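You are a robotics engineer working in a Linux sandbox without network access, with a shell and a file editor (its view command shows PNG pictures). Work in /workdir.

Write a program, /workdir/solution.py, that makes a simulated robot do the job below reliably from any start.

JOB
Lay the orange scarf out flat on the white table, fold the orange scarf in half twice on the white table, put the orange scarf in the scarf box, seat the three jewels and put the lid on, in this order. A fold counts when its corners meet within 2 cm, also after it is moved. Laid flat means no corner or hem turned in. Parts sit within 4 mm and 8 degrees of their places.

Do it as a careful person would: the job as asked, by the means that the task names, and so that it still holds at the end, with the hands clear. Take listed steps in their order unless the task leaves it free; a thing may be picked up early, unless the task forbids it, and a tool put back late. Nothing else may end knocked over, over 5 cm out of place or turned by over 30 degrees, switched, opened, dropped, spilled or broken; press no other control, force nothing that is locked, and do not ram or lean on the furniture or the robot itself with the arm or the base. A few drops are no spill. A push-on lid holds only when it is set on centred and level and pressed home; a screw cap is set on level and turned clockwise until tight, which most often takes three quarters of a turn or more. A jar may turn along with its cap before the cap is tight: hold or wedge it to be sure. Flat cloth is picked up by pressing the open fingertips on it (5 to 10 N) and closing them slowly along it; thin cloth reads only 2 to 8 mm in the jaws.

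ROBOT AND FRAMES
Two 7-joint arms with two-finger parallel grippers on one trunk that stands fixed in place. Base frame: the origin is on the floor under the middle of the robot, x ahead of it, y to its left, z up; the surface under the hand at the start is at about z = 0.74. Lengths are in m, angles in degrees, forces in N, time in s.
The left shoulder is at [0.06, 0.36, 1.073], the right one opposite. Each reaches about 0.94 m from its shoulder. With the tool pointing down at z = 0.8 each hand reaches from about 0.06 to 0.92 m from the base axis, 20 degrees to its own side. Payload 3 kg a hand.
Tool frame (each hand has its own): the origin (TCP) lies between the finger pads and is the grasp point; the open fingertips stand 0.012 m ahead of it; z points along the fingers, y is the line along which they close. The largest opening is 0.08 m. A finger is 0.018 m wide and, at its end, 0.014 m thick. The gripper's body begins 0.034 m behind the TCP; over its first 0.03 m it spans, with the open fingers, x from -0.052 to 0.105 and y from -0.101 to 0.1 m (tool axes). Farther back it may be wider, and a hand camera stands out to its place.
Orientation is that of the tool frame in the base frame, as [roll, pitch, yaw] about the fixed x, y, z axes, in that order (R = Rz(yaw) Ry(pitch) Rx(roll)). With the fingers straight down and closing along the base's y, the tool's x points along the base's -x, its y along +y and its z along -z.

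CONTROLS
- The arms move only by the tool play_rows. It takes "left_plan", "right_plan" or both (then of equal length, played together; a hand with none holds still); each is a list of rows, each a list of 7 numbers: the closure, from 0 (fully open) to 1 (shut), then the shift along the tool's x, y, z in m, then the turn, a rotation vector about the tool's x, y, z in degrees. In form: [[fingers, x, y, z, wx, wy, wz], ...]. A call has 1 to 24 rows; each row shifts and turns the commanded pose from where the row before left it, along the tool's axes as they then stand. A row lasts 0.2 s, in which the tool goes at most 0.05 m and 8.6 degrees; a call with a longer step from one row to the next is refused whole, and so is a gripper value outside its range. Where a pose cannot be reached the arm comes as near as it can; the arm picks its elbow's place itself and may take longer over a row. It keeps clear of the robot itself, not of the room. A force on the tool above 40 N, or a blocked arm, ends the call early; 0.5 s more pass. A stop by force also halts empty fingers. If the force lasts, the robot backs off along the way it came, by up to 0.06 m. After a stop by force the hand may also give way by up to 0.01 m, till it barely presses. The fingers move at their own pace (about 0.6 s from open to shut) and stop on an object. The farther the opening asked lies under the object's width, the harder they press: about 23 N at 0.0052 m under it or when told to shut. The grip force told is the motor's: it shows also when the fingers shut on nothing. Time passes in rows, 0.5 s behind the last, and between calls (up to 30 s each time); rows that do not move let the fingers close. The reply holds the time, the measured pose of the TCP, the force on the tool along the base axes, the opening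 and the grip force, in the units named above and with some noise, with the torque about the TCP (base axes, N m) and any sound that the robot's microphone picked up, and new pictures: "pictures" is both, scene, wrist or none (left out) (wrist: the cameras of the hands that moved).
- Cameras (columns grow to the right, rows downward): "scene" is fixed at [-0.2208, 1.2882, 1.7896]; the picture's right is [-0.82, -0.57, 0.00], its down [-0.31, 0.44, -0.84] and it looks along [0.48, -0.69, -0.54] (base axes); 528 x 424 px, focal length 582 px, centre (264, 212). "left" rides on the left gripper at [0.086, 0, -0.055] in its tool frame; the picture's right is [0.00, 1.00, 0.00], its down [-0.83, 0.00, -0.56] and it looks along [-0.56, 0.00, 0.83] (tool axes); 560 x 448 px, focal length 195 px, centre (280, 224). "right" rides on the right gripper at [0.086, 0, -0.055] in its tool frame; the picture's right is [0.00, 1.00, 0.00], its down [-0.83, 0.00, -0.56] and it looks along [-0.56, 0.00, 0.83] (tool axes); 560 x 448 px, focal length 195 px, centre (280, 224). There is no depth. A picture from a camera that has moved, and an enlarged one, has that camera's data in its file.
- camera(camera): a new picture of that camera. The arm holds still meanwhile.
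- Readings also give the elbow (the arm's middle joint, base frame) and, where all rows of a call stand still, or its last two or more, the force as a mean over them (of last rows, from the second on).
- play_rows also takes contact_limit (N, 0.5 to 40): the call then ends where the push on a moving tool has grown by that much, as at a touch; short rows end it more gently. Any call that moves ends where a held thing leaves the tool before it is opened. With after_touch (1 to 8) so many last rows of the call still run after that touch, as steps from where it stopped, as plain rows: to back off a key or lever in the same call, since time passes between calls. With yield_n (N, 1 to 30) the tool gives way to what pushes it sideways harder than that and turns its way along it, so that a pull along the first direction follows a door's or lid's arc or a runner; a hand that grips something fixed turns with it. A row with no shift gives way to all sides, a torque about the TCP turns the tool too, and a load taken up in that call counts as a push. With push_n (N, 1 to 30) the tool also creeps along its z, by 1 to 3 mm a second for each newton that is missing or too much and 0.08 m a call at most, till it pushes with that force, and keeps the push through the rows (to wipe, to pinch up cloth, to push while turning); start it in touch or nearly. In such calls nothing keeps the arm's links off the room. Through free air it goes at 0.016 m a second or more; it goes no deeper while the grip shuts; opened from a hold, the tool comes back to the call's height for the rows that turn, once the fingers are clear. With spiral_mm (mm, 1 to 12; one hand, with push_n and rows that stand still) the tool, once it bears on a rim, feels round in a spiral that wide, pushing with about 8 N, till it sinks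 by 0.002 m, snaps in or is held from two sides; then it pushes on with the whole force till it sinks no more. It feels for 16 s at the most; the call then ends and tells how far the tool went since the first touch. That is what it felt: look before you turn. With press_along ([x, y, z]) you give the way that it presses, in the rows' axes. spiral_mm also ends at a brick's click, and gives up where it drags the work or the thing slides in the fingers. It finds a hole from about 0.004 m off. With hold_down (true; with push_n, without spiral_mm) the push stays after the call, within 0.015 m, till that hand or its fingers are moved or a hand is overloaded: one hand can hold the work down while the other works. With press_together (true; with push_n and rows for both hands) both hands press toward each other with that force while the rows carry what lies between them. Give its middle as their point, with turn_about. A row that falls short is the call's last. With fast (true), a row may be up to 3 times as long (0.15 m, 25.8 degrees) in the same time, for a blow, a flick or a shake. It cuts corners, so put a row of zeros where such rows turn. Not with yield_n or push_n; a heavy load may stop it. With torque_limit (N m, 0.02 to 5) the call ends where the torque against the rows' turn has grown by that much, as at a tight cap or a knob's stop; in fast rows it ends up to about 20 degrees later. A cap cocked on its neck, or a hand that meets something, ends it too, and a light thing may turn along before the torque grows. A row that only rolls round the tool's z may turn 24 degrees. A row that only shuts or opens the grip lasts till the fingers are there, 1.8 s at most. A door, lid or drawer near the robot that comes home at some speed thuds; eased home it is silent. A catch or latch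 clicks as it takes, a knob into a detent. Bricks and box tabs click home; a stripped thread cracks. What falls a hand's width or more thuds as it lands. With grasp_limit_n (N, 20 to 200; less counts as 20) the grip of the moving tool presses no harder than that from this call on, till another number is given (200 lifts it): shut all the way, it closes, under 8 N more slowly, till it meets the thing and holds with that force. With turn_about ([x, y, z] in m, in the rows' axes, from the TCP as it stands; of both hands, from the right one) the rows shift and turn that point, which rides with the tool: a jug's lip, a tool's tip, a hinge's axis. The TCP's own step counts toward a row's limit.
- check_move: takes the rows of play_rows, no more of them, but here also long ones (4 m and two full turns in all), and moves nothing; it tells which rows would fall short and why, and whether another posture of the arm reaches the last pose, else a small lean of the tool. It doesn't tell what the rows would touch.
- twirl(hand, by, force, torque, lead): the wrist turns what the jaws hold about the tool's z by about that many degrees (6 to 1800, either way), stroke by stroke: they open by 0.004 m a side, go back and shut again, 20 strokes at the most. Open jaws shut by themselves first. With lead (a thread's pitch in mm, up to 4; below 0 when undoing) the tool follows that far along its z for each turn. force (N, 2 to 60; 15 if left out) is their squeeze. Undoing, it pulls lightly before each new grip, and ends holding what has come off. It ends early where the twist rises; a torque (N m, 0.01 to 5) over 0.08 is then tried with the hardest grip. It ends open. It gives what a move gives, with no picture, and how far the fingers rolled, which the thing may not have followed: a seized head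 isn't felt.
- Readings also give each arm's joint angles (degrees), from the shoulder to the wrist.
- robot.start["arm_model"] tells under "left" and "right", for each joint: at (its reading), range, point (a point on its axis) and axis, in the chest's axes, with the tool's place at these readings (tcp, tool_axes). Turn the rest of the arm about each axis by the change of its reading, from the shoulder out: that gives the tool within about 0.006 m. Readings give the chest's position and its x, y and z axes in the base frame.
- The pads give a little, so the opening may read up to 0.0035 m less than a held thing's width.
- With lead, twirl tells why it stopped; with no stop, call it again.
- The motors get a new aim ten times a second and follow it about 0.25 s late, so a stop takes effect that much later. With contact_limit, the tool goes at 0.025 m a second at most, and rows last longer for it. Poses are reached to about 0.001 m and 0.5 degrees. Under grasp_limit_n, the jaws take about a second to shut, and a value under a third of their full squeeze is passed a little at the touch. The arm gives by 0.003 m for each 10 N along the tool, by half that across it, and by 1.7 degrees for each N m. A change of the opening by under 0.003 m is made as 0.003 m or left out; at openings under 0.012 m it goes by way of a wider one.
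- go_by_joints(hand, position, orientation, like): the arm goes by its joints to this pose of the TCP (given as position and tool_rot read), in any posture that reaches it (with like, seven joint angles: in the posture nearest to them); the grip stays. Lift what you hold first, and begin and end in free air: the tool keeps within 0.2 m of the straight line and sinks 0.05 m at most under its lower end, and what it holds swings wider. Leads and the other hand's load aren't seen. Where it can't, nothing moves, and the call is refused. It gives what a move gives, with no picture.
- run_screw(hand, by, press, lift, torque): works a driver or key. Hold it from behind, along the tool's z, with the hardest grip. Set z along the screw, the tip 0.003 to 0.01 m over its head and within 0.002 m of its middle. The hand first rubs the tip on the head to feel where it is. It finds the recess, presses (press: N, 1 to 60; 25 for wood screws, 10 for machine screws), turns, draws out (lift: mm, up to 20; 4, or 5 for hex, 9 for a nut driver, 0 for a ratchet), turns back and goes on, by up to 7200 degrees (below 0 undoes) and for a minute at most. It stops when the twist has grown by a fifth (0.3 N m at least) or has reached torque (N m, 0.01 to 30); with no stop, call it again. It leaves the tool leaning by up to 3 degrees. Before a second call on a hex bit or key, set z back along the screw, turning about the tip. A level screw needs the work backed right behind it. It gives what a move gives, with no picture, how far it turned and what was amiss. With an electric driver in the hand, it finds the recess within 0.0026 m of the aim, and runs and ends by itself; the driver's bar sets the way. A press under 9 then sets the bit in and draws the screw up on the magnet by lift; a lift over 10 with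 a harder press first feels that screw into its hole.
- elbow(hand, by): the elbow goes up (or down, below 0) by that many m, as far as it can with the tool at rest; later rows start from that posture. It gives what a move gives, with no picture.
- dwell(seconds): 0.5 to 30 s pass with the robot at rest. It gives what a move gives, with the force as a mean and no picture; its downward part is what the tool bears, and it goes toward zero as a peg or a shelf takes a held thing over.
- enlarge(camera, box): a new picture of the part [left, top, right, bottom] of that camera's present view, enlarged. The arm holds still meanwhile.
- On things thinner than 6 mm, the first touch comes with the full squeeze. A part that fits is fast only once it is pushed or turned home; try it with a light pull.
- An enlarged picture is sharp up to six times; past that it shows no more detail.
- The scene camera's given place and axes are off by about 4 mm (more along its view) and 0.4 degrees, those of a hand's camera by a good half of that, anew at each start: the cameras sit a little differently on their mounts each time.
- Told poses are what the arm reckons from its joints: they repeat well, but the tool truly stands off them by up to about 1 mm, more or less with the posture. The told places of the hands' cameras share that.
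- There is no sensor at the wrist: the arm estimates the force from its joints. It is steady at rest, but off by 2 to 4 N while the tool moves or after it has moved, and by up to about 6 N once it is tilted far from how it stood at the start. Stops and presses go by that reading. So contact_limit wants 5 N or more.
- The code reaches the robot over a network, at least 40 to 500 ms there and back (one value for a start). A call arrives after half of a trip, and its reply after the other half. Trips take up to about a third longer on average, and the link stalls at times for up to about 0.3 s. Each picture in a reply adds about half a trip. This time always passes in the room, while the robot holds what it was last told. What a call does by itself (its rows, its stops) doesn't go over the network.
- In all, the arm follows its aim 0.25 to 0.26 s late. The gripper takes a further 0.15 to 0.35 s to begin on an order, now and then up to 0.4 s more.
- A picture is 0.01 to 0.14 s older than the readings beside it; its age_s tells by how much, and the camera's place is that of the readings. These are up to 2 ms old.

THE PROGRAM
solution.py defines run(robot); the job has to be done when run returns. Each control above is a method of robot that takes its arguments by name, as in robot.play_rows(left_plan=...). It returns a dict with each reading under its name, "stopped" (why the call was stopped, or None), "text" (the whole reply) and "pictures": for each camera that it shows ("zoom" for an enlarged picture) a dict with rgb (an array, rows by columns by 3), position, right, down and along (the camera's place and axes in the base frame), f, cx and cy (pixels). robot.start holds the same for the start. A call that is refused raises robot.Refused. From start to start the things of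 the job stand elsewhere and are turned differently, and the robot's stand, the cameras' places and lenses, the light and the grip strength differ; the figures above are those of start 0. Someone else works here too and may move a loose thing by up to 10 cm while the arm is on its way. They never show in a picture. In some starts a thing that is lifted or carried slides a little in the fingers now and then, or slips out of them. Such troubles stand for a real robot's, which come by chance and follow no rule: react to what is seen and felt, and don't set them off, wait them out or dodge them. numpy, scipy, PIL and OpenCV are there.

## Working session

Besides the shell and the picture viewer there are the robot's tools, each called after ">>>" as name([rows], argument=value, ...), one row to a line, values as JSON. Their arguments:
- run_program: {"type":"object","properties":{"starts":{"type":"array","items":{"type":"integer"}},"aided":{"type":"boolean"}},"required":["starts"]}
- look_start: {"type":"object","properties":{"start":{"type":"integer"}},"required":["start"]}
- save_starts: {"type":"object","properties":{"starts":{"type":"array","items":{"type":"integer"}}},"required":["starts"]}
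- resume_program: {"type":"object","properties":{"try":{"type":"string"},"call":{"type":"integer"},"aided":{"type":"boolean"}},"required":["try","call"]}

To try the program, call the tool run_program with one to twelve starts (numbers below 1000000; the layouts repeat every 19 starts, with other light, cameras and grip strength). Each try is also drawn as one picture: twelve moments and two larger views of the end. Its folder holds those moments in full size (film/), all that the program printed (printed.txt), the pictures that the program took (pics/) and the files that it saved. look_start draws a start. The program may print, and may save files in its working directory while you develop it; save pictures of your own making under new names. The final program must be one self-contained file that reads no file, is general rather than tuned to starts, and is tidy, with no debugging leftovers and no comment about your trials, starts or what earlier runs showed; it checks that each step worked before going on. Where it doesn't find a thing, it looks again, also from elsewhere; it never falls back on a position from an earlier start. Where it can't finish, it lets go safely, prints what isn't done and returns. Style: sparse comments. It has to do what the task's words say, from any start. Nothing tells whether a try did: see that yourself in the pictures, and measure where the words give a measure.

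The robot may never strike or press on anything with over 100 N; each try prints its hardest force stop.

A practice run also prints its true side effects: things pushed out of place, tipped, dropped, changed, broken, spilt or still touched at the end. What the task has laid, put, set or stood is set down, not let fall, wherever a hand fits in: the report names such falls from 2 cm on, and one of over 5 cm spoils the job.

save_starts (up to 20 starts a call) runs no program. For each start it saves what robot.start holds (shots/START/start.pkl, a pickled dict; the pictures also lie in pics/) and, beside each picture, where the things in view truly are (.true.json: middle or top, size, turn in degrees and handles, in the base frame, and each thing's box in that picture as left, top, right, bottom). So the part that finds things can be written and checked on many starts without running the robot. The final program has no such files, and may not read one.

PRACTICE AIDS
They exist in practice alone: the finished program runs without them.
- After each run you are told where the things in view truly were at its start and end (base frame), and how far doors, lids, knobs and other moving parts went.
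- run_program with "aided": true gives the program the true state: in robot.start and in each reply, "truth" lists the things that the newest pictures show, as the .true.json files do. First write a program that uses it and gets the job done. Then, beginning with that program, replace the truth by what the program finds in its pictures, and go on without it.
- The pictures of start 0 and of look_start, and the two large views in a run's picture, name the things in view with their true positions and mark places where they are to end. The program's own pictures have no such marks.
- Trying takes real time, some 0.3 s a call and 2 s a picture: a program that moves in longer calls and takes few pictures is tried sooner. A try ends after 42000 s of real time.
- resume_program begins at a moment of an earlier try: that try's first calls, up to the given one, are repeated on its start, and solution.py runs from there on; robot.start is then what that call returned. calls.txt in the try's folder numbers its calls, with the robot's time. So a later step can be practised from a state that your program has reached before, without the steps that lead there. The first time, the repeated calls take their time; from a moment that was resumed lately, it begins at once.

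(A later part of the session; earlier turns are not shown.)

```bash
cd /workdir; cat src/c_table.py
```

```text
# ---------------------------------------------------------------- the table and the rigid things

class Bench:
    """Keeps track of what is on the table, and moves the jewels and the lid."""

    WORK_SIZE = np.array([0.46, 0.43])

    def __init__(self, rig):
        self.rig = rig
        self.table = self.edge = self.box = self.lid = self.work = None
        self.jewels, self.held, self.seated, self.closed = {}, {}, [], False
        self.cloth = np.zeros((0, 2))
        self.surveys = 0

    def survey(self, hands=HANDS):
        """Looks over the table with the free hands, each time from other places."""
        rig = self.rig
        for _ in range(3):
            x, y, z = ((0.54, 0.4, 1.18), (0.5, 0.33, 1.25), (0.58, 0.47, 1.2))[self.surveys % 3]
            self.surveys += 1
            rig.play({hand: dict(z=max(rig.pose[hand][2], 0.9)) for hand in hands},
                     {hand: dict(xy=(x, y * SIDE[hand]), z=z, yaw=0, lean=0, roll=0, gap=OPEN) for hand in hands})
            views = [rig.look(hand) for hand in hands]
            if self.table is None:
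                self.edge = 0.42 + np.mean([table_border(view, Frame((0.42, 0.8 * view.origin[1])), 0.25, 0.2) for view in views])
                end = -0.6 + table_border(views[1], Frame((self.edge + 0.25, -0.6), 90), 0.25, 0.36)
                self.table = Frame(np.array([self.edge, end]) + 0.009 + np.array(TABLE_SIZE) / 2)
            rig.play({hands[0]: dict(y=0.0), **{hand: dict(xy=(0.36, -0.6), z=1.05) for hand in hands[1:]}})
            views.insert(0, rig.look(hands[0]))
            found = {}
            for view in views:
                found.update({name: (frame, view) for name, frame in find_cuboids(view, self.table).items()})
            if 'box' in found and self.box:
                self.box = Frame(found['box'][0].xy, nearest(found['box'][0].yaw, self.box.yaw, 180))
            elif 'box' in found:
                self.box = turned_to_insert(*found['box'][::-1])
            if 'lid' in found:
                self.lid = found['lid'][0]
            if all(name in found or hand not in hands for name, hand in (('box', 'left'), ('lid', 'right'))):
                break
        if self.box is None or self.lid is None:
            raise Trouble('the box or the lid was not found')
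        self.note_small_things(views)
        D.log('survey', self.edge, self.table.xy, 'box', self.box.xy, self.box.yaw, D.true('box'), 'lid', self.lid.xy, self.lid.yaw, D.true('lid'), {n: p.round(3).tolist() for n, p in self.jewels.items()})  #D

    def in_sight(self, view, grid):
        """Which places of the table are not hidden by the box or the lid."""
        pixels = view.pixel(raised(grid, TABLE + 0.016))
        return np.all([frame.distance(view.on_level(pixels, z), size) > 0.004
                       for frame, size, top in ((self.box, BOX_SIZE, BOX_TOP), (self.lid, LID_SIZE, LID_TOP))
                       for z in (TABLE, top)], 0)

    def note_small_things(self, views):
        step = 0.0015
        grid = self.table.grid(TABLE_SIZE, step)
        sightings, cloth = [], np.zeros(grid.shape[:2], bool)
        for view in views:
            for name, points in find_jewels(view, grid, step, allowed=self.in_sight(view, grid)).items():
                sightings.append((-abs(points[:, 1].mean() - view.origin[1]), name, points.mean(0)))
            cloth |= cloth_mask(view.sample(raised(grid, TABLE + 0.005)), step)
        self.jewels = {name: xy for name, xy in self.jewels.items()
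                       if self.level(xy) > TABLE or min(abs(xy[1] - view.origin[1]) for view in views) > 0.3}
        self.jewels.update({name: xy for _, name, xy in sorted(sightings, key=lambda s: s[0]) if name not in self.seated})
        self.cloth = grid[::4, ::4][cloth[::4, ::4]]

    def level(self, xy):
        """The height of what a jewel would lie on at a place."""
        if self.box.distance(xy, BOX_SIZE) < 0:
            return INSERT_TOP if self.box.local(xy)[1] > 0.078 else TABLE + 0.014
        return LID_TOP if self.lid.distance(xy, LID_SIZE) < 0 else TABLE

    def room(self, points, but=None, within=(0, 0)):
        """The distance from points to the nearest thing; to the rim of the box or the lid if within lies inside it."""
        gaps = [frame.distance(points, size) * np.sign(frame.distance(within, size))
                for name, frame, size in (('box', self.box, BOX_SIZE), ('lid', self.lid, LID_SIZE)) if name != but]
        gaps += [span(points, xy) - WIDTH[name] * 0.6 for name, xy in self.jewels.items() if name != but]
        if len(self.cloth) and but != 'scarf' and self.box.distance(within, BOX_SIZE) > 0:
            gaps.append(cKDTree(self.cloth).query(points)[0])
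        return np.min(gaps, 0)

    def finger_room(self, xy, yaw, gap, but):
        across = np.array([-0.016, 0, 0, 0.016]) + gap / 2 * np.array([-1, -1, 1, 1])
        return self.room(Frame(xy, yaw).at(np.array([[-0.01], [0.01]]), across), but, xy).min()

    def choose_work_area(self):
        """The strip of the table on which the scarf is handled: beside the box, as central as may be."""
        depth, width = self.WORK_SIZE
        outline = self.box.border(BOX_SIZE)
        box_limit = outline[outline[:, 0] < self.edge + depth, 1].min(initial=1) - width / 2
        lid_limit = self.lid.border(LID_SIZE)[:, 1].max() + width / 2
        lane = min(box_limit - 0.002, np.clip(lid_limit + 0.002, 0.0, 0.07))
        self.rig.travel('left', (self.edge + 0.12, lane), 1.13, 0)
        self.edge += table_border(self.rig.look('left'), Frame((self.edge, lane)), 0.5, 0.04)
        self.work = Frame((self.edge + depth / 2, lane))
        D.log('work', self.work.xy, self.edge)  #D

    def in_the_way(self):
        names = [name for name, xy in self.jewels.items() if self.work.distance(xy, self.WORK_SIZE) < 0.025]
        return ['lid'] * bool(self.work.distance(self.lid.border(LID_SIZE), self.WORK_SIZE).min() < -0.008) + names

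    def free_spot(self, name, wish, hands, keep_out=False):
        """The free place nearest the wished one, within the reach of these hands; None if there is none."""
        spots = self.table.grid(TABLE_SIZE, 0.015).reshape(-1, 2)
        spots = spots[np.all([reaches(hand, spots, -0.04) for hand in hands], 0)]
        if name == 'lid':
            shapes = [(yaw, Frame((0, 0), yaw).grid(LID_SIZE + 0.02, 0.025).reshape(-1, 2)) for yaw in (self.lid.yaw, 0, 90)]
        else:
            shapes = [(0, np.array([radius * toward(yaw) for yaw in range(0, 360, 30) for radius in (0.02, 0.05)]))]
        options = []
        for yaw, shape in shapes:
            points = spots[:, None] + shape
            fits = (self.table.distance(points, TABLE_SIZE) < -0.003) & (self.room(points, name) > 0.018)
            if keep_out:
                fits &= self.work.distance(points, self.WORK_SIZE) > 0.005
            options += [Frame(xy, yaw) for xy in spots[fits.all(1)]]
        return min(options, key=lambda frame: span(frame.xy, wish), default=None)

    def grip_yaw(self, hand, name, xy, turn=None):
        """The yaw that leaves the fingers the most room round a jewel, and that room."""
        easy = easy_yaw(hand, xy) + 30 * SIDE[hand]
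        yaws = easy + np.arange(-90, 90, 15) if turn is None else nearest(turn, easy, 90) + np.array([-90, 0, 90]) * SIDE[hand]
        leeway = 135 if reaches(hand, xy) else 46
        options = [(yaw, self.finger_room(xy, yaw, WIDTH[name] + 0.016, name)) for yaw in yaws
                   if abs(yaw - heading(xy - shoulder(hand)) + 0.3 * (leeway - 46) * SIDE[hand]) < leeway]
        return max(options, key=lambda option: min(option[1], 0.015) - 2e-5 * abs(option[0] - easy))

    def close_look(self, hand, name, xy):
        """A jewel's middle and turn, seen from straight above."""
        floor, yaw = self.level(xy), self.grip_yaw(hand, name, xy)[0]
        if not reaches(hand, xy + CAMERA_OFFSET * toward(yaw)):
            yaw = easy_yaw(hand, xy) - 60 * SIDE[hand]
        self.rig.travel(hand, xy + CAMERA_OFFSET * toward(yaw), floor + 0.125, yaw, WIDTH[name] + 0.016)
        view = self.rig.look(hand, around=raised(xy, floor), radius=0.05)
        grid = Frame(xy).grid((0.1, 0.1), 0.0004)
        points = find_jewels(view, grid, 0.0004, floor, floor > TABLE or self.in_sight(view, grid)).get(name)
        D.log('close', name, None if points is None else points.mean(0), None if points is None else rectangle(points, 0)[0].yaw, D.true(name))  #D
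        if points is None:
            raise Trouble(f'the {name} is not where it was')
        return Frame(points.mean(0), rectangle(points, 0)[0].yaw)

    def make_way(self, hand):
        if self.rig.gap[OTHER[hand]] > 0.001:
            self.rig.park(OTHER[hand])

    def take_jewel(self, hand, name, lean=0):
        self.make_way(hand)
        for _ in range(3):
            guess = self.jewels[name]
            jewel = self.close_look(hand, name, guess)
            self.jewels[name] = jewel.xy
            if span(jewel.xy, guess) < 0.015:
                break
        yaw = self.grip_yaw(hand, name, jewel.xy, jewel.yaw if name == 'square brooch' else None)[0]
        floor = self.level(jewel.xy)
        height = TIP + (DEPTH[name] if floor == TABLE else 0.003)
        self.rig.play({hand: dict(within_reach(hand, jewel.xy, floor + height, yaw, lean), z=floor + 0.11)},
                      {hand: dict(z=floor + height + 0.03)})
        self.grip(hand, name, jewel.xy, floor, height)

    def grip(self, hand, name, xy, floor, height):
        """Grips a thing with the tool's middle at this height over what it lies on, and lifts it."""
        rig = self.rig
        if rig.play({hand: dict(xy=xy, z=floor + height), 'step': 0.005}, contact_limit=12):
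            raise Trouble(f'the fingers met something above the {name}')
        rig.play({hand: dict(gap=0)}, {'rows': 1})
        D.log('grip', name, rig.width[hand], rig.pose[hand], D.true(name))  #D
        if not -0.006 < rig.width[hand] - WIDTH[name] < 0.003:
            raise Trouble(f'the {name} was missed')
        self.jewels.pop(name, None)
        self.held[hand] = (name, height)
        rig.play({hand: dict(z=floor + height + 0.012), 'step': 0.006}, {hand: dict(z=floor + height + CARRY), 'step': 0.03})

    def has(self, hand):
        return hand in self.held and self.rig.width[hand] > WIDTH[self.held[hand][0]] / 2

    def carry(self, hand, xy, yaw):
        self.rig.play({hand: dict(xy=xy, yaw=yaw), 'step': 0.04})
        if not self.has(hand):
            raise Trouble('something slipped from the fingers')

    def lower(self, hand, xy, yaw, first, last):
        """Lowers what a hand holds, from the first height on slowly, till it touches; tells whether it did."""
        self.rig.play({hand: dict(xy=xy, yaw=yaw, z=first), 'step': 0.02}, {'rows': 1})
        touched = self.rig.play({hand: dict(xy=xy, yaw=yaw, z=last), 'step': 0.002}, contact_limit=6)
        if not self.has(hand):
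            raise Trouble('something slipped from the fingers')
        return bool(touched)

    def release(self, hand):
        name, _ = self.held.pop(hand)
        z = self.rig.pose[hand][2]
        self.rig.play({hand: dict(gap=WIDTH[name] + 0.008)}, {'rows': 2}, {hand: dict(z=z + 0.03), 'step': 0.015})

    def set_down(self, hand, spot):
        name, height = self.held[hand]
        if spot is None:
            raise Trouble(f'there is no free place for the {name}')
        yaw = nearest(spot.yaw, self.rig.pose[hand][3], 180) if name == 'lid' else self.rig.pose[hand][3]
        yaw = nearest(yaw, easy_yaw(hand, spot.xy), 180)
        self.carry(hand, spot.xy, yaw)
        if not self.lower(hand, spot.xy, yaw, TABLE + height + 0.015, TABLE + height - 0.007):
            self.rig.rise(hand, TABLE + height + CARRY)
            raise Trouble(f'the {name} did not touch the table')
        if name == 'lid':
            self.lid = spot
        else:
            self.jewels[name] = spot.xy
        self.release(hand)
        D.log('set down', name, spot.xy)  #D

    def measure(self, hand, frame, size, top, yaw, z=1.0):
        """The place of the box or the lid, seen from above it."""
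        self.rig.travel(hand, frame.xy, z, yaw)
        view = self.rig.look(hand)
        frame = fit_cuboid(view, frame, size, top)
        if frame is None:
            raise Trouble('the box or the lid is not where it was')
        return frame, view

    def take_lid(self, hand):
        self.make_way(hand)
        yaw = nearest(self.lid.yaw, easy_yaw(hand, self.lid.xy), 180)
        self.lid, _ = self.measure(hand, self.lid, LID_SIZE, LID_TOP, yaw)
        D.log('lid', self.lid.xy, self.lid.yaw, D.true('lid'))  #D
        height = LID_TOP - TABLE + TIP + 0.005
        self.rig.play({hand: dict(xy=self.lid.xy, yaw=nearest(self.lid.yaw, yaw, 180), lean=0, roll=0,
                                  z=TABLE + height + 0.03, gap=0.045)})
        self.grip(hand, 'lid', self.lid.xy, TABLE, height)

    def take_lid_again(self, hand):
        """Feels for the lid under the hand, wherever it rests, and takes it by its knob."""
        rig, height = self.rig, LID_TOP - TABLE + TIP + 0.005
        rig.go(hand, gap=0.06)
        rig.play({hand: dict(z=LID_TOP + TIP - 0.003), 'step': 0.004}, contact_limit=8)
        self.grip(hand, 'lid', rig.pose[hand][:2], rig.pose[hand][2] + 0.005 - height, height)

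    def let_go(self, hand):
        """Sets down the jewel or the lid in a hand, if there is one, and lifts the hand clear."""
        rig = self.rig
        if hand in self.held and not self.has(hand):
            name, _ = self.held.pop(hand)
            if name != 'lid':
                self.jewels[name] = rig.pose[hand][:2]
            elif self.box.distance(rig.pose[hand], BOX_SIZE) < 0.19:
                self.take_lid_again(hand)
        if hand in self.held:
            name, height = self.held[hand]
            rig.rise(hand, TABLE + height + CARRY)
            self.set_down(hand, self.free_spot(name, rig.pose[hand][:2], [hand]))
        rig.play({hand: dict(gap=min(OPEN, rig.width[hand] + 0.012))}, {'rows': 2}, grasp_limit_n=200)
        rig.rise(hand, 0.9)

    def move(self, hand, name, spot):
        if spot is None:
            raise Trouble(f'there is no free place for the {name}')
        if name == 'lid':
            self.take_lid(hand)
        else:
            self.take_jewel(hand, name)
        self.set_down(hand, spot)

    def clear_with_left(self):
        """Takes the jewels that lie free in the work area to beside the box."""
        for name in self.in_the_way():
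            if name != 'lid' and reaches('left', self.jewels[name], 0.04) and self.grip_yaw('left', name, self.jewels[name])[1] > 0.008:
                spot = self.free_spot(name, (self.edge, self.box.xy[1] + 0.1), ['left'], True)
                if spot:
                    self.move('left', name, spot)

    def next_to_clear(self):
        """The next thing that the right hand can take out of the work area, and where to."""
        for name in self.in_the_way():
            spot = self.free_spot(name, self.lid.xy if name == 'lid' else (self.edge, self.work.xy[1] - 0.3), ['right'], True)
            if spot and (name == 'lid' or reaches('right', self.jewels[name], 0.07)):
                return name, spot
        return None

    def clear_with_right(self):
        """Takes the lid and the other jewels out of the work area while the scarf is held aside."""
        for _ in range(4):
            try:
                self.survey(['right'])
                self.cloth = self.cloth[:0]
                while errand := self.next_to_clear():
                    self.move('right', *errand)
                return self.rig.park('right')
            except Trouble as trouble:
                print(f'Trying again: {trouble}.')
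                D.trouble(trouble, self.rig)  #D
                self.let_go('right')
        raise Trouble('the work area could not be cleared')

    def calibrate(self, hand, frame, size, top):
        """Finds how a hand's camera sits on its mount, from views of the box's or the lid's outline."""
        self.rig.park(OTHER[hand])
        views = []
        for turn, z in ((80, 1.0), (0, 1.12), (-80, 1.0)):
            frame, view = self.measure(hand, frame, size, top, easy_yaw(hand, frame.xy) + turn * SIDE[hand], z)
            views.append((view, rim_pixels(view, frame, size, top, 0.005)))
        doubt = np.array([0.003] * 3 + [0.006] * 3 + [0.0005] * 2)

        def errors(v):
            parts = [v[:8] / doubt * 0.0005]
            for view, rim in views:
                view.set_mount(v[:6])
                parts.append(rim_errors(view, rim, Frame(v[8:10], v[10]), size + v[6:8]))
            return np.concatenate(parts)

        fit = least_squares(errors, [0] * 8 + [*frame.xy, frame.yaw], loss='soft_l1', f_scale=0.0005,
                            x_scale=[*doubt, 0.003, 0.003, 0.5])
        D.log('calib', hand, (fit.x * 1000).round(1), np.median(np.abs(fit.fun)) * 1000, D.true('box' if top == BOX_TOP else 'lid'))  #D
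        if np.median(np.abs(fit.fun)) > 0.0008:
            raise Trouble('the box or the lid moved while it was measured')
        self.rig.mount[hand] = fit.x[:6]
        return Frame(fit.x[8:10], fit.x[10])

    def prepare(self):
        self.survey()
        if self.work is None:
            self.lid = self.calibrate('right', self.lid, LID_SIZE, LID_TOP)
            self.box = self.calibrate('left', self.box, BOX_SIZE, BOX_TOP)
            self.choose_work_area()

    def bring_to_left(self, name):
        """Sees to it that a thing lies on the bare table where the left hand gets at it."""
        if name != 'lid' and name not in self.jewels:
            raise Trouble(f'the {name} was not found')
        xy = self.lid.xy if name == 'lid' else self.jewels[name]
        if not reaches('left', xy, -0.02) and xy[1] < 0:
            self.move('right', name, self.free_spot(name, (self.edge + 0.15, 0.0), HANDS))
        elif name != 'lid' and (self.level(xy) > TABLE or not reaches('left', xy)):
            self.move('left', name, self.free_spot(name, (self.edge, xy[1]), ['left']))
        self.rig.park('right')

    def insert(self, name, xy, yaw, rim):
        """Puts what the left hand holds into its place, feeling for it if it stays on the rim."""
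        rig = self.rig
        on_rim = rim + self.held['left'][1]
        self.carry('left', xy, yaw)
        self.lower('left', xy, yaw, on_rim + 0.006, on_rim - DEPTH[name] - 0.003)
        rig.look('left', around=raised(xy, rim), radius=0.05 if name != 'lid' else 0.3); D.log('insert', name, xy, rig.pose['left'], on_rim - rig.pose['left'][2], D.true(name), D.true('box'))  #D
        if on_rim - rig.pose['left'][2] < DEPTH[name] - 0.003:
            rig.play({'left': {}, 'rows': 3}, push_n=8, spiral_mm=3.5)
            rig.look('left', around=raised(xy, rim), radius=0.05 if name != 'lid' else 0.3); D.log('spiral', name, rig.pose['left'], on_rim - rig.pose['left'][2], D.true(name), D.true('box'))  #D
        if on_rim - rig.pose['left'][2] < 0.003 or not self.has('left'):
            raise Trouble(f'the {name} did not go into its place')
        self.release('left')

    def press_home(self, name, rim, force):
        """Presses with shut fingers on what is under the left hand; tells by its height whether it is home."""
        rig = self.rig
        home = rim - DEPTH[name] + HEIGHT[name] + TIP
        rig.play({'left': dict(z=home + DEPTH[name] + 0.01)}, {'left': dict(gap=0.002)}, {'left': dict(z=home + DEPTH[name] + 0.002)})
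        rig.play({'left': {}, 'rows': 14}, push_n=force)
        error = rig.pose['left'][2] - home
        rig.play({'left': dict(z=home + DEPTH[name] + 0.015), 'step': 0.015})
        rig.look('left', around=raised(rig.pose['left'][:2], rim), radius=0.05 if name != 'lid' else 0.3); D.log('pressed', name, error, D.true(name), D.true('box'))  #D
        return -0.005 < error < 0.0025

    def seat(self, name):
        self.bring_to_left(name)
        yaw = nearest(self.box.yaw + 90, easy_yaw('left', self.box.xy), 180)
        self.box, _ = self.measure('left', self.box, BOX_SIZE, BOX_TOP, yaw, 0.98)
        pocket, yaw, lean = self.box.at(*POCKETS[name]), nearest(self.box.yaw + 90, yaw, 180), 0
        if not reaches('left', pocket):
            away = heading(pocket - shoulder('left'))
            yaw, lean = nearest(yaw, away, 90) if name == 'square brooch' else away, 8
        D.log('box', self.box.xy, self.box.yaw, D.true('box'))  #D
        self.take_jewel('left', name, lean)
        self.insert(name, pocket, yaw, INSERT_TOP)
        self.jewels[name] = self.rig.pose['left'][:2]
        if not self.press_home(name, INSERT_TOP, 6):
            raise Trouble(f'the {name} is not seated')
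        del self.jewels[name]
        self.seated.append(name)

    def close_box(self):
        self.bring_to_left('lid')
        yaw = nearest(self.box.yaw, easy_yaw('left', self.box.xy), 180)
        self.box, _ = self.measure('left', self.box, BOX_SIZE, BOX_TOP, yaw)
        self.take_lid('left')
        self.insert('lid', self.box.xy, nearest(self.box.yaw, yaw, 180), BOX_TOP)
        if not self.press_home('lid', BOX_TOP, 18):
            self.take_lid_again('left')
            raise Trouble('the lid is not home')
        self.closed = True
```

```bash
cd /workdir; ls runs | tail -12; for s in 0 7; do echo "== $s"; cat runs/033*start$s/log.txt 2>/dev/null | cut -c1-230 || true; done; cat dev/s.py
```

```text
032_start65
032_start66
032_start67
032_start68
033_start0
033_start11
033_start13
033_start14
033_start17
033_start5
033_start7
033_start8
== 0
    2|0    park [53, 30, 102, 2, -9, 4, 135, 0, 53, 6] [35, -60, 105, -15, -29, -22, 149, -12, 59, -28]
    5|0    travel [48, -13, 113, 27, 20, 26, 84, -9, 77, 54] [35, -59, 105, -15, -29, -21, 149, -12, 58, -28]
    5|0 STEP lay_again -0.14
    9|0    slide_to_edge [45, 0, 83, 12, 24, 28, 129, -22, 30, -31] [45, -27, 75, 17, 22, -3, 152, 12, 5, -87]
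   10|0    slide_to_edge [45, 0, 83, 12, 24, 28, 129, -22, 30, -31] [45, -27, 75, 17, 22, -3, 152, 12, 5, -87]
   12|0    slide_to_edge [39, 0, 83, 13, 19, 30, 137, -22, 26, -27] [40, -27, 75, 16, 18, 0, 161, 13, 0, -86]
   14|0    slide_to_edge [49, 0, 96, 4, 12, 35, 123, -9, 47, -43] [49, -27, 96, 23, -9, -13, 147, -3, 41, -77]
   14|0 slid 0.349 T [[.654,.109,.741],[.726,.046,.741],[.629,-.033,.773],[.673,.074,.767]] 0.25 d [47,65,95,115,129,147]
   16|0 swing left [4, 12, 35, 123, -9, 47, -43] [36, -1, 11, 145, -91, 33, 38]
   20|1 swing right [23, -9, -13, 147, -3, 41, -77] [7, -23, 8, 168, -93, 29, 40]
   23|1    grip_overhang [38, 2, 73, 40, 32, 13, 138, -117, 48, 73] [37, -30, 73, 10, 24, 11, 160, -130, 54, 91]
   23|1 joints [[40, 32, 13, 138, -117, 48, 73], [10, 24, 11, 160, -130, 54, 91]]
   26|1    grip_overhang [36, 1, 75, 41, 28, 15, 141, -113, 48, 71] [35, -29, 75, 12, 19, 13, 164, -125, 53, 89]
   27|1    grip_overhang [35, 2, 74, 41, 28, 15, 141, -114, 49, 72] [35, -29, 74, 12, 20, 13, 164, -125, 54, 90]
   27|1 scooped {'left': 0.0, 'right': 0.0} T [[.654,.109,.741],[.726,.046,.741],[.629,-.033,.773],[.673,.074,.767]] 0.25 d [47,65,95,115,129,147]
   28|1    haul [36, 2, 77, 40, 24, 15, 143, -112, 46, 69] [36, -29, 77, 11, 12, 13, 166, -122, 49, 86]
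   33|1    haul [84, 2, 110, 20, 44, 8, 60, -27, 46, -51] [84, -29, 110, 9, 29, -2, 82, -28, 43, -35]
   33|1 hung T [[.654,.109,.741],[.726,.046,.741],[.629,-.033,.773],[.673,.074,.767]] 0.25 d [47,65,95,115,129,147]
   37|1    haul [40, 2, 83, 54, 15, -9, 140, -95, 21, 45] [41, -29, 83, 22, 0, -11, 161, -112, 24, 60]
   39|1    slip_out [40, 2, 83, 54, 15, -9, 140, -95, 21, 45] [41, -29, 83, 22, 0, -11, 161, -112, 24, 60]
   41|1    slip_out [47, 2, 95, 49, 1, -9, 140, -65, 23, 8] [47, -29, 96, 20, -17, -12, 160, -73, 25, 13]
   44|2    park [47, 2, 95, 49, 1, -9, 140, -66, 23, 8] [36, -60, 104, 9, -38, -44, 148, -28, 64, -15]
   48|2    travel [48, -14, 112, 56, 18, -8, 84, 2, 76, 47] [36, -60, 104, 9, -38, -44, 148, -28, 63, -15]
   48|2 STEP first_fold -0.14
   55|2    pinch [58, 1, 83, 33, 31, 0, 111, 1, 37, -57] [58, -30, 83, 45, 24, -36, 131, 27, 32, -102]
   60|2    haul [50, 1, 83, 34, 24, 2, 124, -2, 31, -50] [50, -30, 83, 56, 16, -44, 145, 28, 25, -102]
   62|2    drop [50, 2, 83, 34, 24, 2, 124, -2, 31, -50] [50, -30, 83, 56, 16, -44, 145, 28, 25, -102]
   63|2    drop [50, 2, 86, 34, 21, 3, 124, -2, 34, -50] [50, -30, 86, 60, 12, -50, 146, 19, 27, -96]
   66|2    park [50, 2, 85, 34, 21, 3, 124, -2, 34, -50] [35, -60, 105, 9, -38, -44, 148, -29, 64, -14]
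   69|2    travel [48, -13, 112, 49, 18, 0, 85, 0, 76, 49] [35, -60, 104, 9, -38, -44, 148, -29, 64, -14]
   69|2 STEP second_fold -0.14
   72|3    travel [57, 16, 99, 27, 4, -5, 123, 0, 51, -69] [35, -60, 104, 9, -38, -44, 148, -29, 64, -14]
   75|3    travel [57, 15, 100, 27, 4, -5, 123, 0, 51, -68] [47, -19, 96, 62, -11, -40, 145, -10, 44, -59]
   79|3 swing right [62, -11, -40, 145, -10, 44, -59] [13, -14, 17, 158, -110, 20, 46]
   82|3    grip_overhang [57, 15, 100, 27, 4, -5, 123, 0, 51, -68] [38, -14, 73, 20, 27, 19, 152, -136, 53, 80]
   82|3 joints [[20, 27, 19, 152, -136, 53, 80]]
   85|3    grip_overhang [57, 15, 100, 27, 4, -5, 123, 0, 51, -68] [36, -14, 75, 20, 23, 21, 156, -134, 52, 81]
   86|3    grip_overhang [57, 15, 100, 27, 4, -5, 123, 0, 51, -68] [35, -14, 75, 21, 23, 21, 157, -133, 53, 81]
   86|3 scooped {'left': 0.08, 'right': 0.0} T [[.654,.109,.741],[.726,.046,.741],[.629,-.033,.773],[.673,.074,.767]] 0.25 d [47,65,95,115,129,147]
   87|3    haul [57, 15, 100, 27, 4, -5, 123, 0, 51, -68] [36, -14, 77, 20, 17, 21, 158, -131, 48, 78]
   90|3    go [53, -4, 92, 32, 25, 7, 104, 2, 56, -142] [36, -14, 77, 20, 17, 21, 158, -131, 48, 78]
   95|3    pinch [50, -13, 84, 41, 40, 6, 94, 0, 49, -133] [36, -14, 77, 20, 17, 21, 158, -131, 48, 78]
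   95|3 joints [[41, 40, 6, 94, 0, 49, -133], [20, 17, 21, 158, -131, 48, 78]]
   98|3    haul [56, -21, 96, 41, 53, 9, 53, 0, 76, -132] [42, -20, 96, 12, -21, 3, 166, -65, 7, -11]
   98|3 hanging [[41, 53, 9, 53, 0, 76, -132], [12, -21, 3, 166, -65, 7, -11]] T [[.654,.109,.741],[.726,.046,.741],[.629,-.033,.773],[.673,.074,.767]] 0.25 d [47,65,95,115,129,147]
  102|4    haul [56, 3, 83, 25, 32, 6, 109, 3, 47, -151] [42, 5, 83, 22, 24, 27, 129, -85, 33, 32]
  102|4 laid T [[.654,.109,.741],[.726,.046,.741],[.629,-.033,.773],[.673,.074,.767]] 0.25 d [47,65,95,115,129,147]
  104|4    drop [56, 3, 83, 25, 32, 6, 108, 2, 47, -151] [42, 5, 83, 22, 24, 27, 129, -85, 33, 32]
  104|4    drop [56, 3, 85, 25, 29, 6, 109, 2, 50, -150] [42, 5, 83, 22, 24, 27, 129, -85, 33, 32]
  106|4    slip_out [56, 3, 85, 25, 29, 6, 109, 2, 50, -150] [42, 5, 83, 22, 24, 27, 129, -85, 33, 32]
  108|4    TEXT ['right hand out of reach, approached as far as the arm can: row 5 (row 5: the arm would meet the other arm; short by 0.024 m and 0.0 degrees)']
  108|4 TROUBLE a hand did not reach its pose ['run', 'second_fold', 'slip_out', 'safe', 'play'] {'left': [0.567, 0.039, 0.86, -179.765, 10.1, 0.197], 'right': [0.438, 0.052, 0.904, 89.776, 0.235, -31.8]} {'left': 0.0445, 'right':
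  109|4    TEXT ['right hand out of reach, approached as far as the arm can: row 1 (row 1: the arm would meet the other arm; short by 0.043 m and 6.0 degrees)']
== 7
    4|0    park [49, 21, 101, 11, -11, 6, 139, 1, 51, 16] [36, -59, 105, -11, -30, -25, 149, -14, 59, -26]
    6|0    travel [49, 0, 112, 20, 0, 19, 109, 0, 70, 39] [36, -59, 105, -11, -30, -25, 149, -14, 59, -26]
    6|0 STEP lay_again 0.0
   11|0    slide_to_edge [45, 13, 83, 14, 11, 14, 146, -7, 22, -55] [45, -13, 75, 32, 25, -2, 143, 6, 10, -65]
   12|0    slide_to_edge [45, 13, 83, 14, 11, 14, 146, -7, 22, -55] [45, -13, 75, 32, 25, -2, 143, 6, 10, -65]
   14|1    slide_to_edge [40, 13, 83, 15, 6, 16, 155, -5, 19, -53] [39, -13, 75, 35, 22, -1, 152, 6, 5, -62]
   16|1    slide_to_edge [49, 14, 96, 10, -1, 16, 138, 0, 43, -63] [49, -13, 96, 34, -1, -7, 138, 0, 43, -62]
   16|1 slid 0.349 T [[.624,.125,.741],[.702,.049,.741],[.566,-.035,.75],[.618,.042,.793]] 0.2 d [98,99,102,108,160,170]
   19|1 swing left [10, -1, 16, 138, 0, 43, -63] [14, -15, 15, 159, -110, 20, 46]
   22|1 swing right [34, -1, -7, 138, 0, 43, -62] [13, -15, 15, 159, -110, 20, 46]
   26|1    grip_overhang [38, 16, 73, 20, 27, 17, 154, -137, 53, 82] [38, -16, 73, 20, 27, 17, 153, -136, 53, 82]
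   26|1 joints [[20, 27, 17, 154, -137, 53, 82], [20, 27, 17, 153, -136, 53, 82]]
   28|1    grip_overhang [36, 16, 75, 21, 22, 19, 157, -133, 52, 82] [36, -16, 75, 21, 22, 19, 157, -133, 52, 82]
   30|1    grip_overhang [35, 16, 75, 21, 23, 20, 157, -133, 53, 82] [35, -15, 75, 21, 23, 20, 157, -133, 53, 82]
   30|1 scooped {'left': 0.0, 'right': 0.0} T [[.624,.125,.741],[.702,.049,.741],[.566,-.035,.75],[.618,.042,.793]] 0.2 d [98,99,102,108,160,170]
   31|1    haul [36, 16, 77, 20, 16, 20, 159, -130, 48, 79] [36, -16, 77, 20, 16, 20, 159, -131, 48, 79]
   35|1    haul [84, 16, 110, 15, 31, 0, 81, -17, 34, -61] [84, -15, 110, 15, 31, 0, 81, -16, 34, -62]
   35|1 hung T [[.624,.125,.741],[.702,.049,.741],[.566,-.035,.75],[.618,.042,.793]] 0.2 d [98,99,102,108,160,170]
   40|1    haul [40, 16, 83, 52, 6, -23, 152, -122, 17, 61] [40, -15, 83, 54, 7, -25, 152, -122, 17, 62]
   42|1    slip_out [40, 16, 83, 52, 6, -23, 152, -122, 17, 61] [40, -15, 83, 54, 7, -25, 152, -122, 17, 62]
   44|2    slip_out [47, 16, 96, 52, -11, -30, 153, -81, 18, 6] [47, -15, 96, 54, -11, -32, 153, -81, 19, 8]
   45|2    untwist [47, 16, 96, 52, -11, -30, 153, -81, 18, 7] [47, -15, 96, 54, -11, -32, 153, -82, 19, 9]
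   48|2 swing right [54, -11, -32, 153, -82, 19, 9] [1, -13, 1, 136, 0, 56, 2]
   50|2    park [47, 16, 96, 52, -11, -30, 153, -81, 18, 7] [35, -60, 105, -15, -29, -21, 149, -12, 59, -29]
   50|2    untwist [47, 16, 96, 52, -11, -30, 153, -81, 18, 7] [35, -59, 105, -16, -29, -21, 149, -12, 59, -28]
   53|2 swing left [52, -11, -30, 153, -81, 18, 7] [1, -13, 1, 136, 0, 56, 2]
   56|2    travel [49, 0, 112, 16, 0, 23, 109, 0, 70, 40] [35, -60, 105, -16, -29, -21, 149, -12, 59, -28]
   56|2 STEP first_fold 0.0
   63|2    pinch [58, 16, 83, 2, 24, 18, 125, -13, 32, -60] [58, -16, 84, 19, 23, 1, 125, -1, 31, -68]
   68|2    haul [50, 16, 83, 0, 17, 21, 138, -14, 26, -55] [50, -16, 83, 17, 15, 5, 139, -3, 24, -63]
   70|2    drop [50, 16, 83, 0, 17, 21, 138, -14, 26, -55] [50, -16, 83, 17, 15, 5, 139, -3, 24, -63]
   71|2    drop [50, 16, 85, 0, 13, 23, 139, -11, 29, -57] [50, -16, 86, 17, 12, 6, 139, -2, 28, -64]
   74|3    park [50, 16, 85, 0, 13, 23, 139, -11, 29, -57] [35, -59, 105, -20, -29, -17, 149, -10, 58, -30]
   77|3    travel [48, 0, 113, 8, 0, 31, 109, 0, 70, 40] [35, -59, 105, -20, -29, -17, 149, -10, 58, -30]
   77|3 STEP second_fold 0.0
   80|3    travel [57, 29, 99, -3, 0, 9, 130, 0, 50, -84] [35, -59, 105, -20, -29, -17, 149, -10, 58, -30]
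   84|3    travel [57, 29, 99, -3, 0, 9, 130, 0, 50, -83] [47, -5, 96, 25, 2, 11, 132, 0, 45, -52]
   87|3 swing right [25, 2, 11, 132, 0, 45, -52] [32, 0, 16, 144, -89, 34, 37]
   90|3    grip_overhang [57, 29, 99, -3, 0, 9, 130, 0, 50, -83] [38, 0, 73, 38, 34, 16, 136, -116, 49, 71]
   90|3 joints [[38, 34, 16, 136, -116, 49, 71]]
   93|3    grip_overhang [57, 29, 99, -3, 0, 9, 130, 0, 50, -83] [36, 0, 75, 39, 29, 18, 139, -113, 50, 70]
   95|3    grip_overhang [57, 29, 99, -3, 0, 9, 130, 0, 50, -83] [35, 0, 74, 39, 30, 18, 139, -113, 50, 71]
   95|3 scooped {'left': 0.0777, 'right': 0.0} T [[.624,.125,.741],[.702,.049,.741],[.566,-.035,.75],[.618,.042,.793]] 0.2 d [98,99,102,108,160,170]
   96|3    haul [57, 29, 99, -3, 0, 9, 130, 0, 50, -83] [36, 0, 77, 38, 25, 18, 141, -110, 48, 67]
   99|3    go [53, 9, 92, 5, 15, 22, 122, -2, 50, -150] [36, 0, 77, 38, 25, 18, 141, -110, 48, 67]
  104|3    pinch [50, 0, 83, 16, 28, 22, 118, -10, 40, -135] [36, 0, 77, 38, 25, 18, 141, -110, 48, 67]
  104|3 joints [[16, 28, 22, 118, -10, 40, -135], [38, 25, 18, 141, -110, 48, 67]]
  108|3    haul [56, -18, 95, 30, 50, 24, 60, -11, 78, -129] [42, -16, 96, 18, -18, 4, 163, -64, 11, -6]
  108|3 hanging [[30, 50, 24, 60, -11, 78, -129], [18, -18, 4, 163, -64, 11, -6]] T [[.624,.125,.741],[.702,.049,.741],[.566,-.035,.75],[.618,.042,.793]] 0.2 d [98,99,102,108,160,170]
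  112|4    haul [56, 7, 83, 6, 31, 22, 113, -9, 46, -146] [42, 9, 83, 29, 27, 23, 124, -80, 35, 29]
  112|4 laid T [[.624,.125,.741],[.702,.049,.741],[.566,-.035,.75],[.618,.042,.793]] 0.2 d [98,99,102,108,160,170]
  114|4    drop [56, 7, 83, 6, 31, 22, 113, -9, 46, -146] [42, 9, 83, 29, 27, 23, 124, -80, 34, 30]
  114|4    drop [56, 7, 85, 5, 28, 23, 113, -8, 49, -146] [42, 9, 83, 29, 27, 23, 124, -80, 34, 30]
  116|4    slip_out [56, 7, 85, 5, 28, 23, 113, -8, 49, -146] [42, 9, 83, 29, 27, 23, 124, -80, 34, 30]
  118|4    TEXT ['right hand out of reach, approached as far as the arm can: row 5 (row 5: the arm would meet the other arm; short by 0.032 m and 0.0 degrees)']
  118|4 TROUBLE a hand did not reach its pose ['run', 'second_fold', 'slip_out', 'safe', 'play'] {'left': [0.566, 0.08, 0.859, -179.982, 10.1, 0.098], 'right': [0.432, 0.091, 0.899, 90.0, 0.0, -32.0]} {'left': 0.045, 'right': 0.03
  119|4    TEXT ['right hand out of reach, approached as far as the arm can: row 1 (row 1: the arm would meet the other arm; short by 0.046 m and 6.0 degrees)']
# s.py run starts(comma|all) regex [width] [maxtrouble]: compact log
import sys,re,glob
run,starts,pat=sys.argv[1:4]; W=int(sys.argv[4]) if len(sys.argv)>4 else 130; MT=int(sys.argv[5]) if len(sys.argv)>5 else 3
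ds=sorted(glob.glob(f'/workdir/runs/{run}_start*'),key=lambda d:int(d.split('start')[-1]))
for d in ds:
    k=d.split('start')[-1]
    if starts!='all' and k not in starts.split(','): continue
    print('==',k); n=0; last=None
    for l in open(d+'/log.txt'):
        l=l.strip(); n+='TROUBLE' in l
        if n>MT: print('...'); break
        if not re.search(pat,l): continue
        if 'K' not in pat[-1:]: l=re.sub(r' T \[\[.*\]\] ',' ',l)
        l=re.sub(r'(?<![0-9])0\.(\d)',r'.\1',l).replace(', ',',').replace("'",'').replace('"','')
        for a,b in (('out of reach,approached as far as the arm can','OOR'),(' (1 is at the shoulder)',''),('; the commanded pose is now the measured one',''),('   TEXT ',''),('run,fold_and_pack,',''),(' (the readings are from after the stop)',''),('the force on the tool passed its limit at','force'),('left','L'),('right','R')): l=l.replace(a,b)
        key=re.sub(r'[\d.]','',l)[:22]
        if 'OOR' in l and key==last: continue
        last=key; print(l[:W])
```

```bash
cd /workdir; python3 dev/s.py 033 all 'STEP|TEXT|TROUBLE|joints|elbow' 200 2
```

```text
== 0
5|0 STEP lay_again -.14
23|1 joints [[40,32,13,138,-117,48,73],[10,24,11,160,-130,54,91]]
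48|2 STEP first_fold -.14
69|2 STEP second_fold -.14
82|3 joints [[20,27,19,152,-136,53,80]]
95|3 joints [[41,40,6,94,0,49,-133],[20,17,21,158,-131,48,78]]
108|4 [R hand OOR: row 5 (row 5: the arm would meet the other arm; short by .024 m and .0 degrees)]
108|4 TROUBLE a hand did not reach its pose [run,second_fold,slip_out,safe,play] {L: [.567,.039,.86,-179.765,10.1,.197],R: [.438,.052,.904,89.776,.235,-31.8]} {L: .0445,R: .0301}
109|4 [R hand OOR: row 1 (row 1: the arm would meet the other arm; short by .043 m and 6.0 degrees)]
== 5
5|0 STEP lay_again -.08
24|1 joints [[22,31,24,146,-127,53,75],[16,25,13,158,-131,54,87]]
50|2 STEP first_fold -.08
73|3 STEP second_fold -.08
86|3 joints [[22,31,23,146,-128,53,75]]
100|4 joints [[35,33,9,105,-1,45,-135],[22,21,26,152,-122,50,73]]
114|4 [R hand OOR: row 5 (row 5: the arm would meet the other arm; short by .021 m and .0 degrees)]
114|4 TROUBLE a hand did not reach its pose [run,second_fold,slip_out,safe,play] {L: [.567,.078,.86,-180.1,10.2,.0],R: [.439,.091,.908,90.162,-.118,-31.9]} {L: .0447,R: .0299}
115|4 [R hand OOR: row 1 (row 1: the arm would meet the other arm; short by .047 m and 6.0 degrees)]
== 7
6|0 STEP lay_again .0
26|1 joints [[20,27,17,154,-137,53,82],[20,27,17,153,-136,53,82]]
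56|2 STEP first_fold .0
77|3 STEP second_fold .0
90|3 joints [[38,34,16,136,-116,49,71]]
104|3 joints [[16,28,22,118,-10,40,-135],[38,25,18,141,-110,48,67]]
118|4 [R hand OOR: row 5 (row 5: the arm would meet the other arm; short by .032 m and .0 degrees)]
118|4 TROUBLE a hand did not reach its pose [run,second_fold,slip_out,safe,play] {L: [.566,.08,.859,-179.982,10.1,.098],R: [.432,.091,.899,90.0,.0,-32.0]} {L: .045,R: .03}
119|4 [R hand OOR: row 1 (row 1: the arm would meet the other arm; short by .046 m and 6.0 degrees)]
== 8
5|0 STEP lay_again .07
24|1 joints [[16,25,15,158,-132,54,87],[21,31,23,147,-129,53,76]]
50|2 STEP first_fold .07
73|3 STEP second_fold .07
87|3 joints [[44,38,15,126,-107,49,64]]
100|3 joints [[47,22,-14,126,14,38,-157],[45,30,17,131,-102,49,62]]
114|4 [R hand OOR: row 5 (row 5: the arm would meet the other arm; short by .014 m and .0 degrees)]
114|4 TROUBLE a hand did not reach its pose [run,second_fold,slip_out,safe,play] {L: [.567,.079,.86,-179.983,10.0,.098],R: [.443,.091,.913,90.024,-.235,-31.7]} {L: .0444,R: .03}
116|4 [R hand OOR: row 1 (row 1: the arm would meet the other arm; short by .047 m and 6.0 degrees)]
== 11
6|0 STEP lay_again -.14
26|1 joints [[43,34,14,139,-118,57,77],[16,27,11,161,-125,63,94]]
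52|2 STEP first_fold -.14
74|3 STEP second_fold -.14
87|3 joints [[33,28,11,154,-135,60,87]]
101|3 joints [[41,40,7,94,0,49,-133],[33,18,13,159,-130,56,84]]
102|3 [L hand OOR: row 1]
102|3 elbow [41.0,40.2,7.3,94.5,-.3,49.8,-133.1]
116|4 [R hand OOR: row 5 (row 5: the arm would meet the other arm; short by .027 m and .0 degrees)]
116|4 TROUBLE a hand did not reach its pose [run,second_fold,slip_out,safe,play] {L: [.567,.04,.86,-180.049,9.8,.296],R: [.437,.052,.903,89.7,.0,-31.8]} {L: .0451,R: .03}
117|4 [R hand OOR: row 1 (row 1: the arm would meet the other arm; short by .043 m and 6.0 degrees)]
== 13
6|0 STEP lay_again -.08
28|1 joints [[25,33,24,147,-127,63,78],[26,27,10,159,-128,62,92]]
56|2 STEP first_fold -.08
85|3 STEP second_fold -.08
99|4 joints [[25,33,24,148,-128,64,79]]
114|4 joints [[34,33,10,106,-1,44,-135],[25,23,27,153,-123,60,77]]
116|4 [L hand OOR: row 1]
116|4 elbow [34.3,33.9,10.1,106.1,-1.8,44.7,-135.7]
132|5 [R hand OOR: row 5 (row 5: the arm would meet the other arm; short by .022 m and .0 degrees)]
132|5 TROUBLE a hand did not reach its pose [run,second_fold,slip_out,safe,play] {L: [.568,.08,.859,-180.0,9.9,.0],R: [.438,.091,.906,89.838,.118,-31.8]} {L: .045,R: .0299}
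133|5 [R hand OOR: row 1 (row 1: the arm would meet the other arm; short by .047 m and 6.0 degrees)]
== 14
5|0 STEP lay_again .0
27|1 joints [[32,28,11,155,-134,61,88],[33,28,10,155,-134,60,88]]
64|2 STEP first_fold .0
87|3 STEP second_fold .0
100|3 joints [[40,35,17,137,-118,58,75]]
115|4 joints [[17,28,21,118,-9,40,-136],[40,27,19,142,-113,57,72]]
116|4 [L hand OOR: row 1]
116|4 elbow [17.1,28.3,21.2,118.1,-9.3,40.6,-136.0]
131|4 [R hand OOR: row 5 (row 5: the arm would meet the other arm; short by .028 m and .0 degrees)]
131|4 TROUBLE a hand did not reach its pose [run,second_fold,slip_out,safe,play] {L: [.566,.079,.86,-180.165,10.0,.197],R: [.436,.092,.901,89.925,-.236,-32.0]} {L: .0451,R: .0301}
133|4 [R hand OOR: row 1 (row 1: the arm would meet the other arm; short by .047 m and 6.0 degrees)]
== 17
4|0 STEP lay_again .07
24|1 joints [[26,27,10,158,-129,62,92],[25,32,23,148,-128,63,78]]
49|2 STEP first_fold .07
70|3 STEP second_fold .07
84|3 joints [[62,38,1,126,-105,49,71]]
98|3 joints [[57,23,-24,126,20,38,-162],[62,31,2,131,-101,50,67]]
98|3 [L hand OOR: row 1]
98|3 elbow [57.9,23.5,-24.9,126.5,20.9,38.9,-162.7]
113|4 [R hand OOR: row 5 (row 5: the arm would meet the other arm; short by .013 m and .0 degrees)]
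113|4 TROUBLE a hand did not reach its pose [run,second_fold,slip_out,safe,play] {L: [.567,.081,.86,-180.065,10.1,.197],R: [.442,.093,.914,90.0,.0,-32.2]} {L: .0451,R: .03}
114|4 [R hand OOR: row 1 (row 1: the arm would meet the other arm; short by .044 m and 6.0 degrees)]
```

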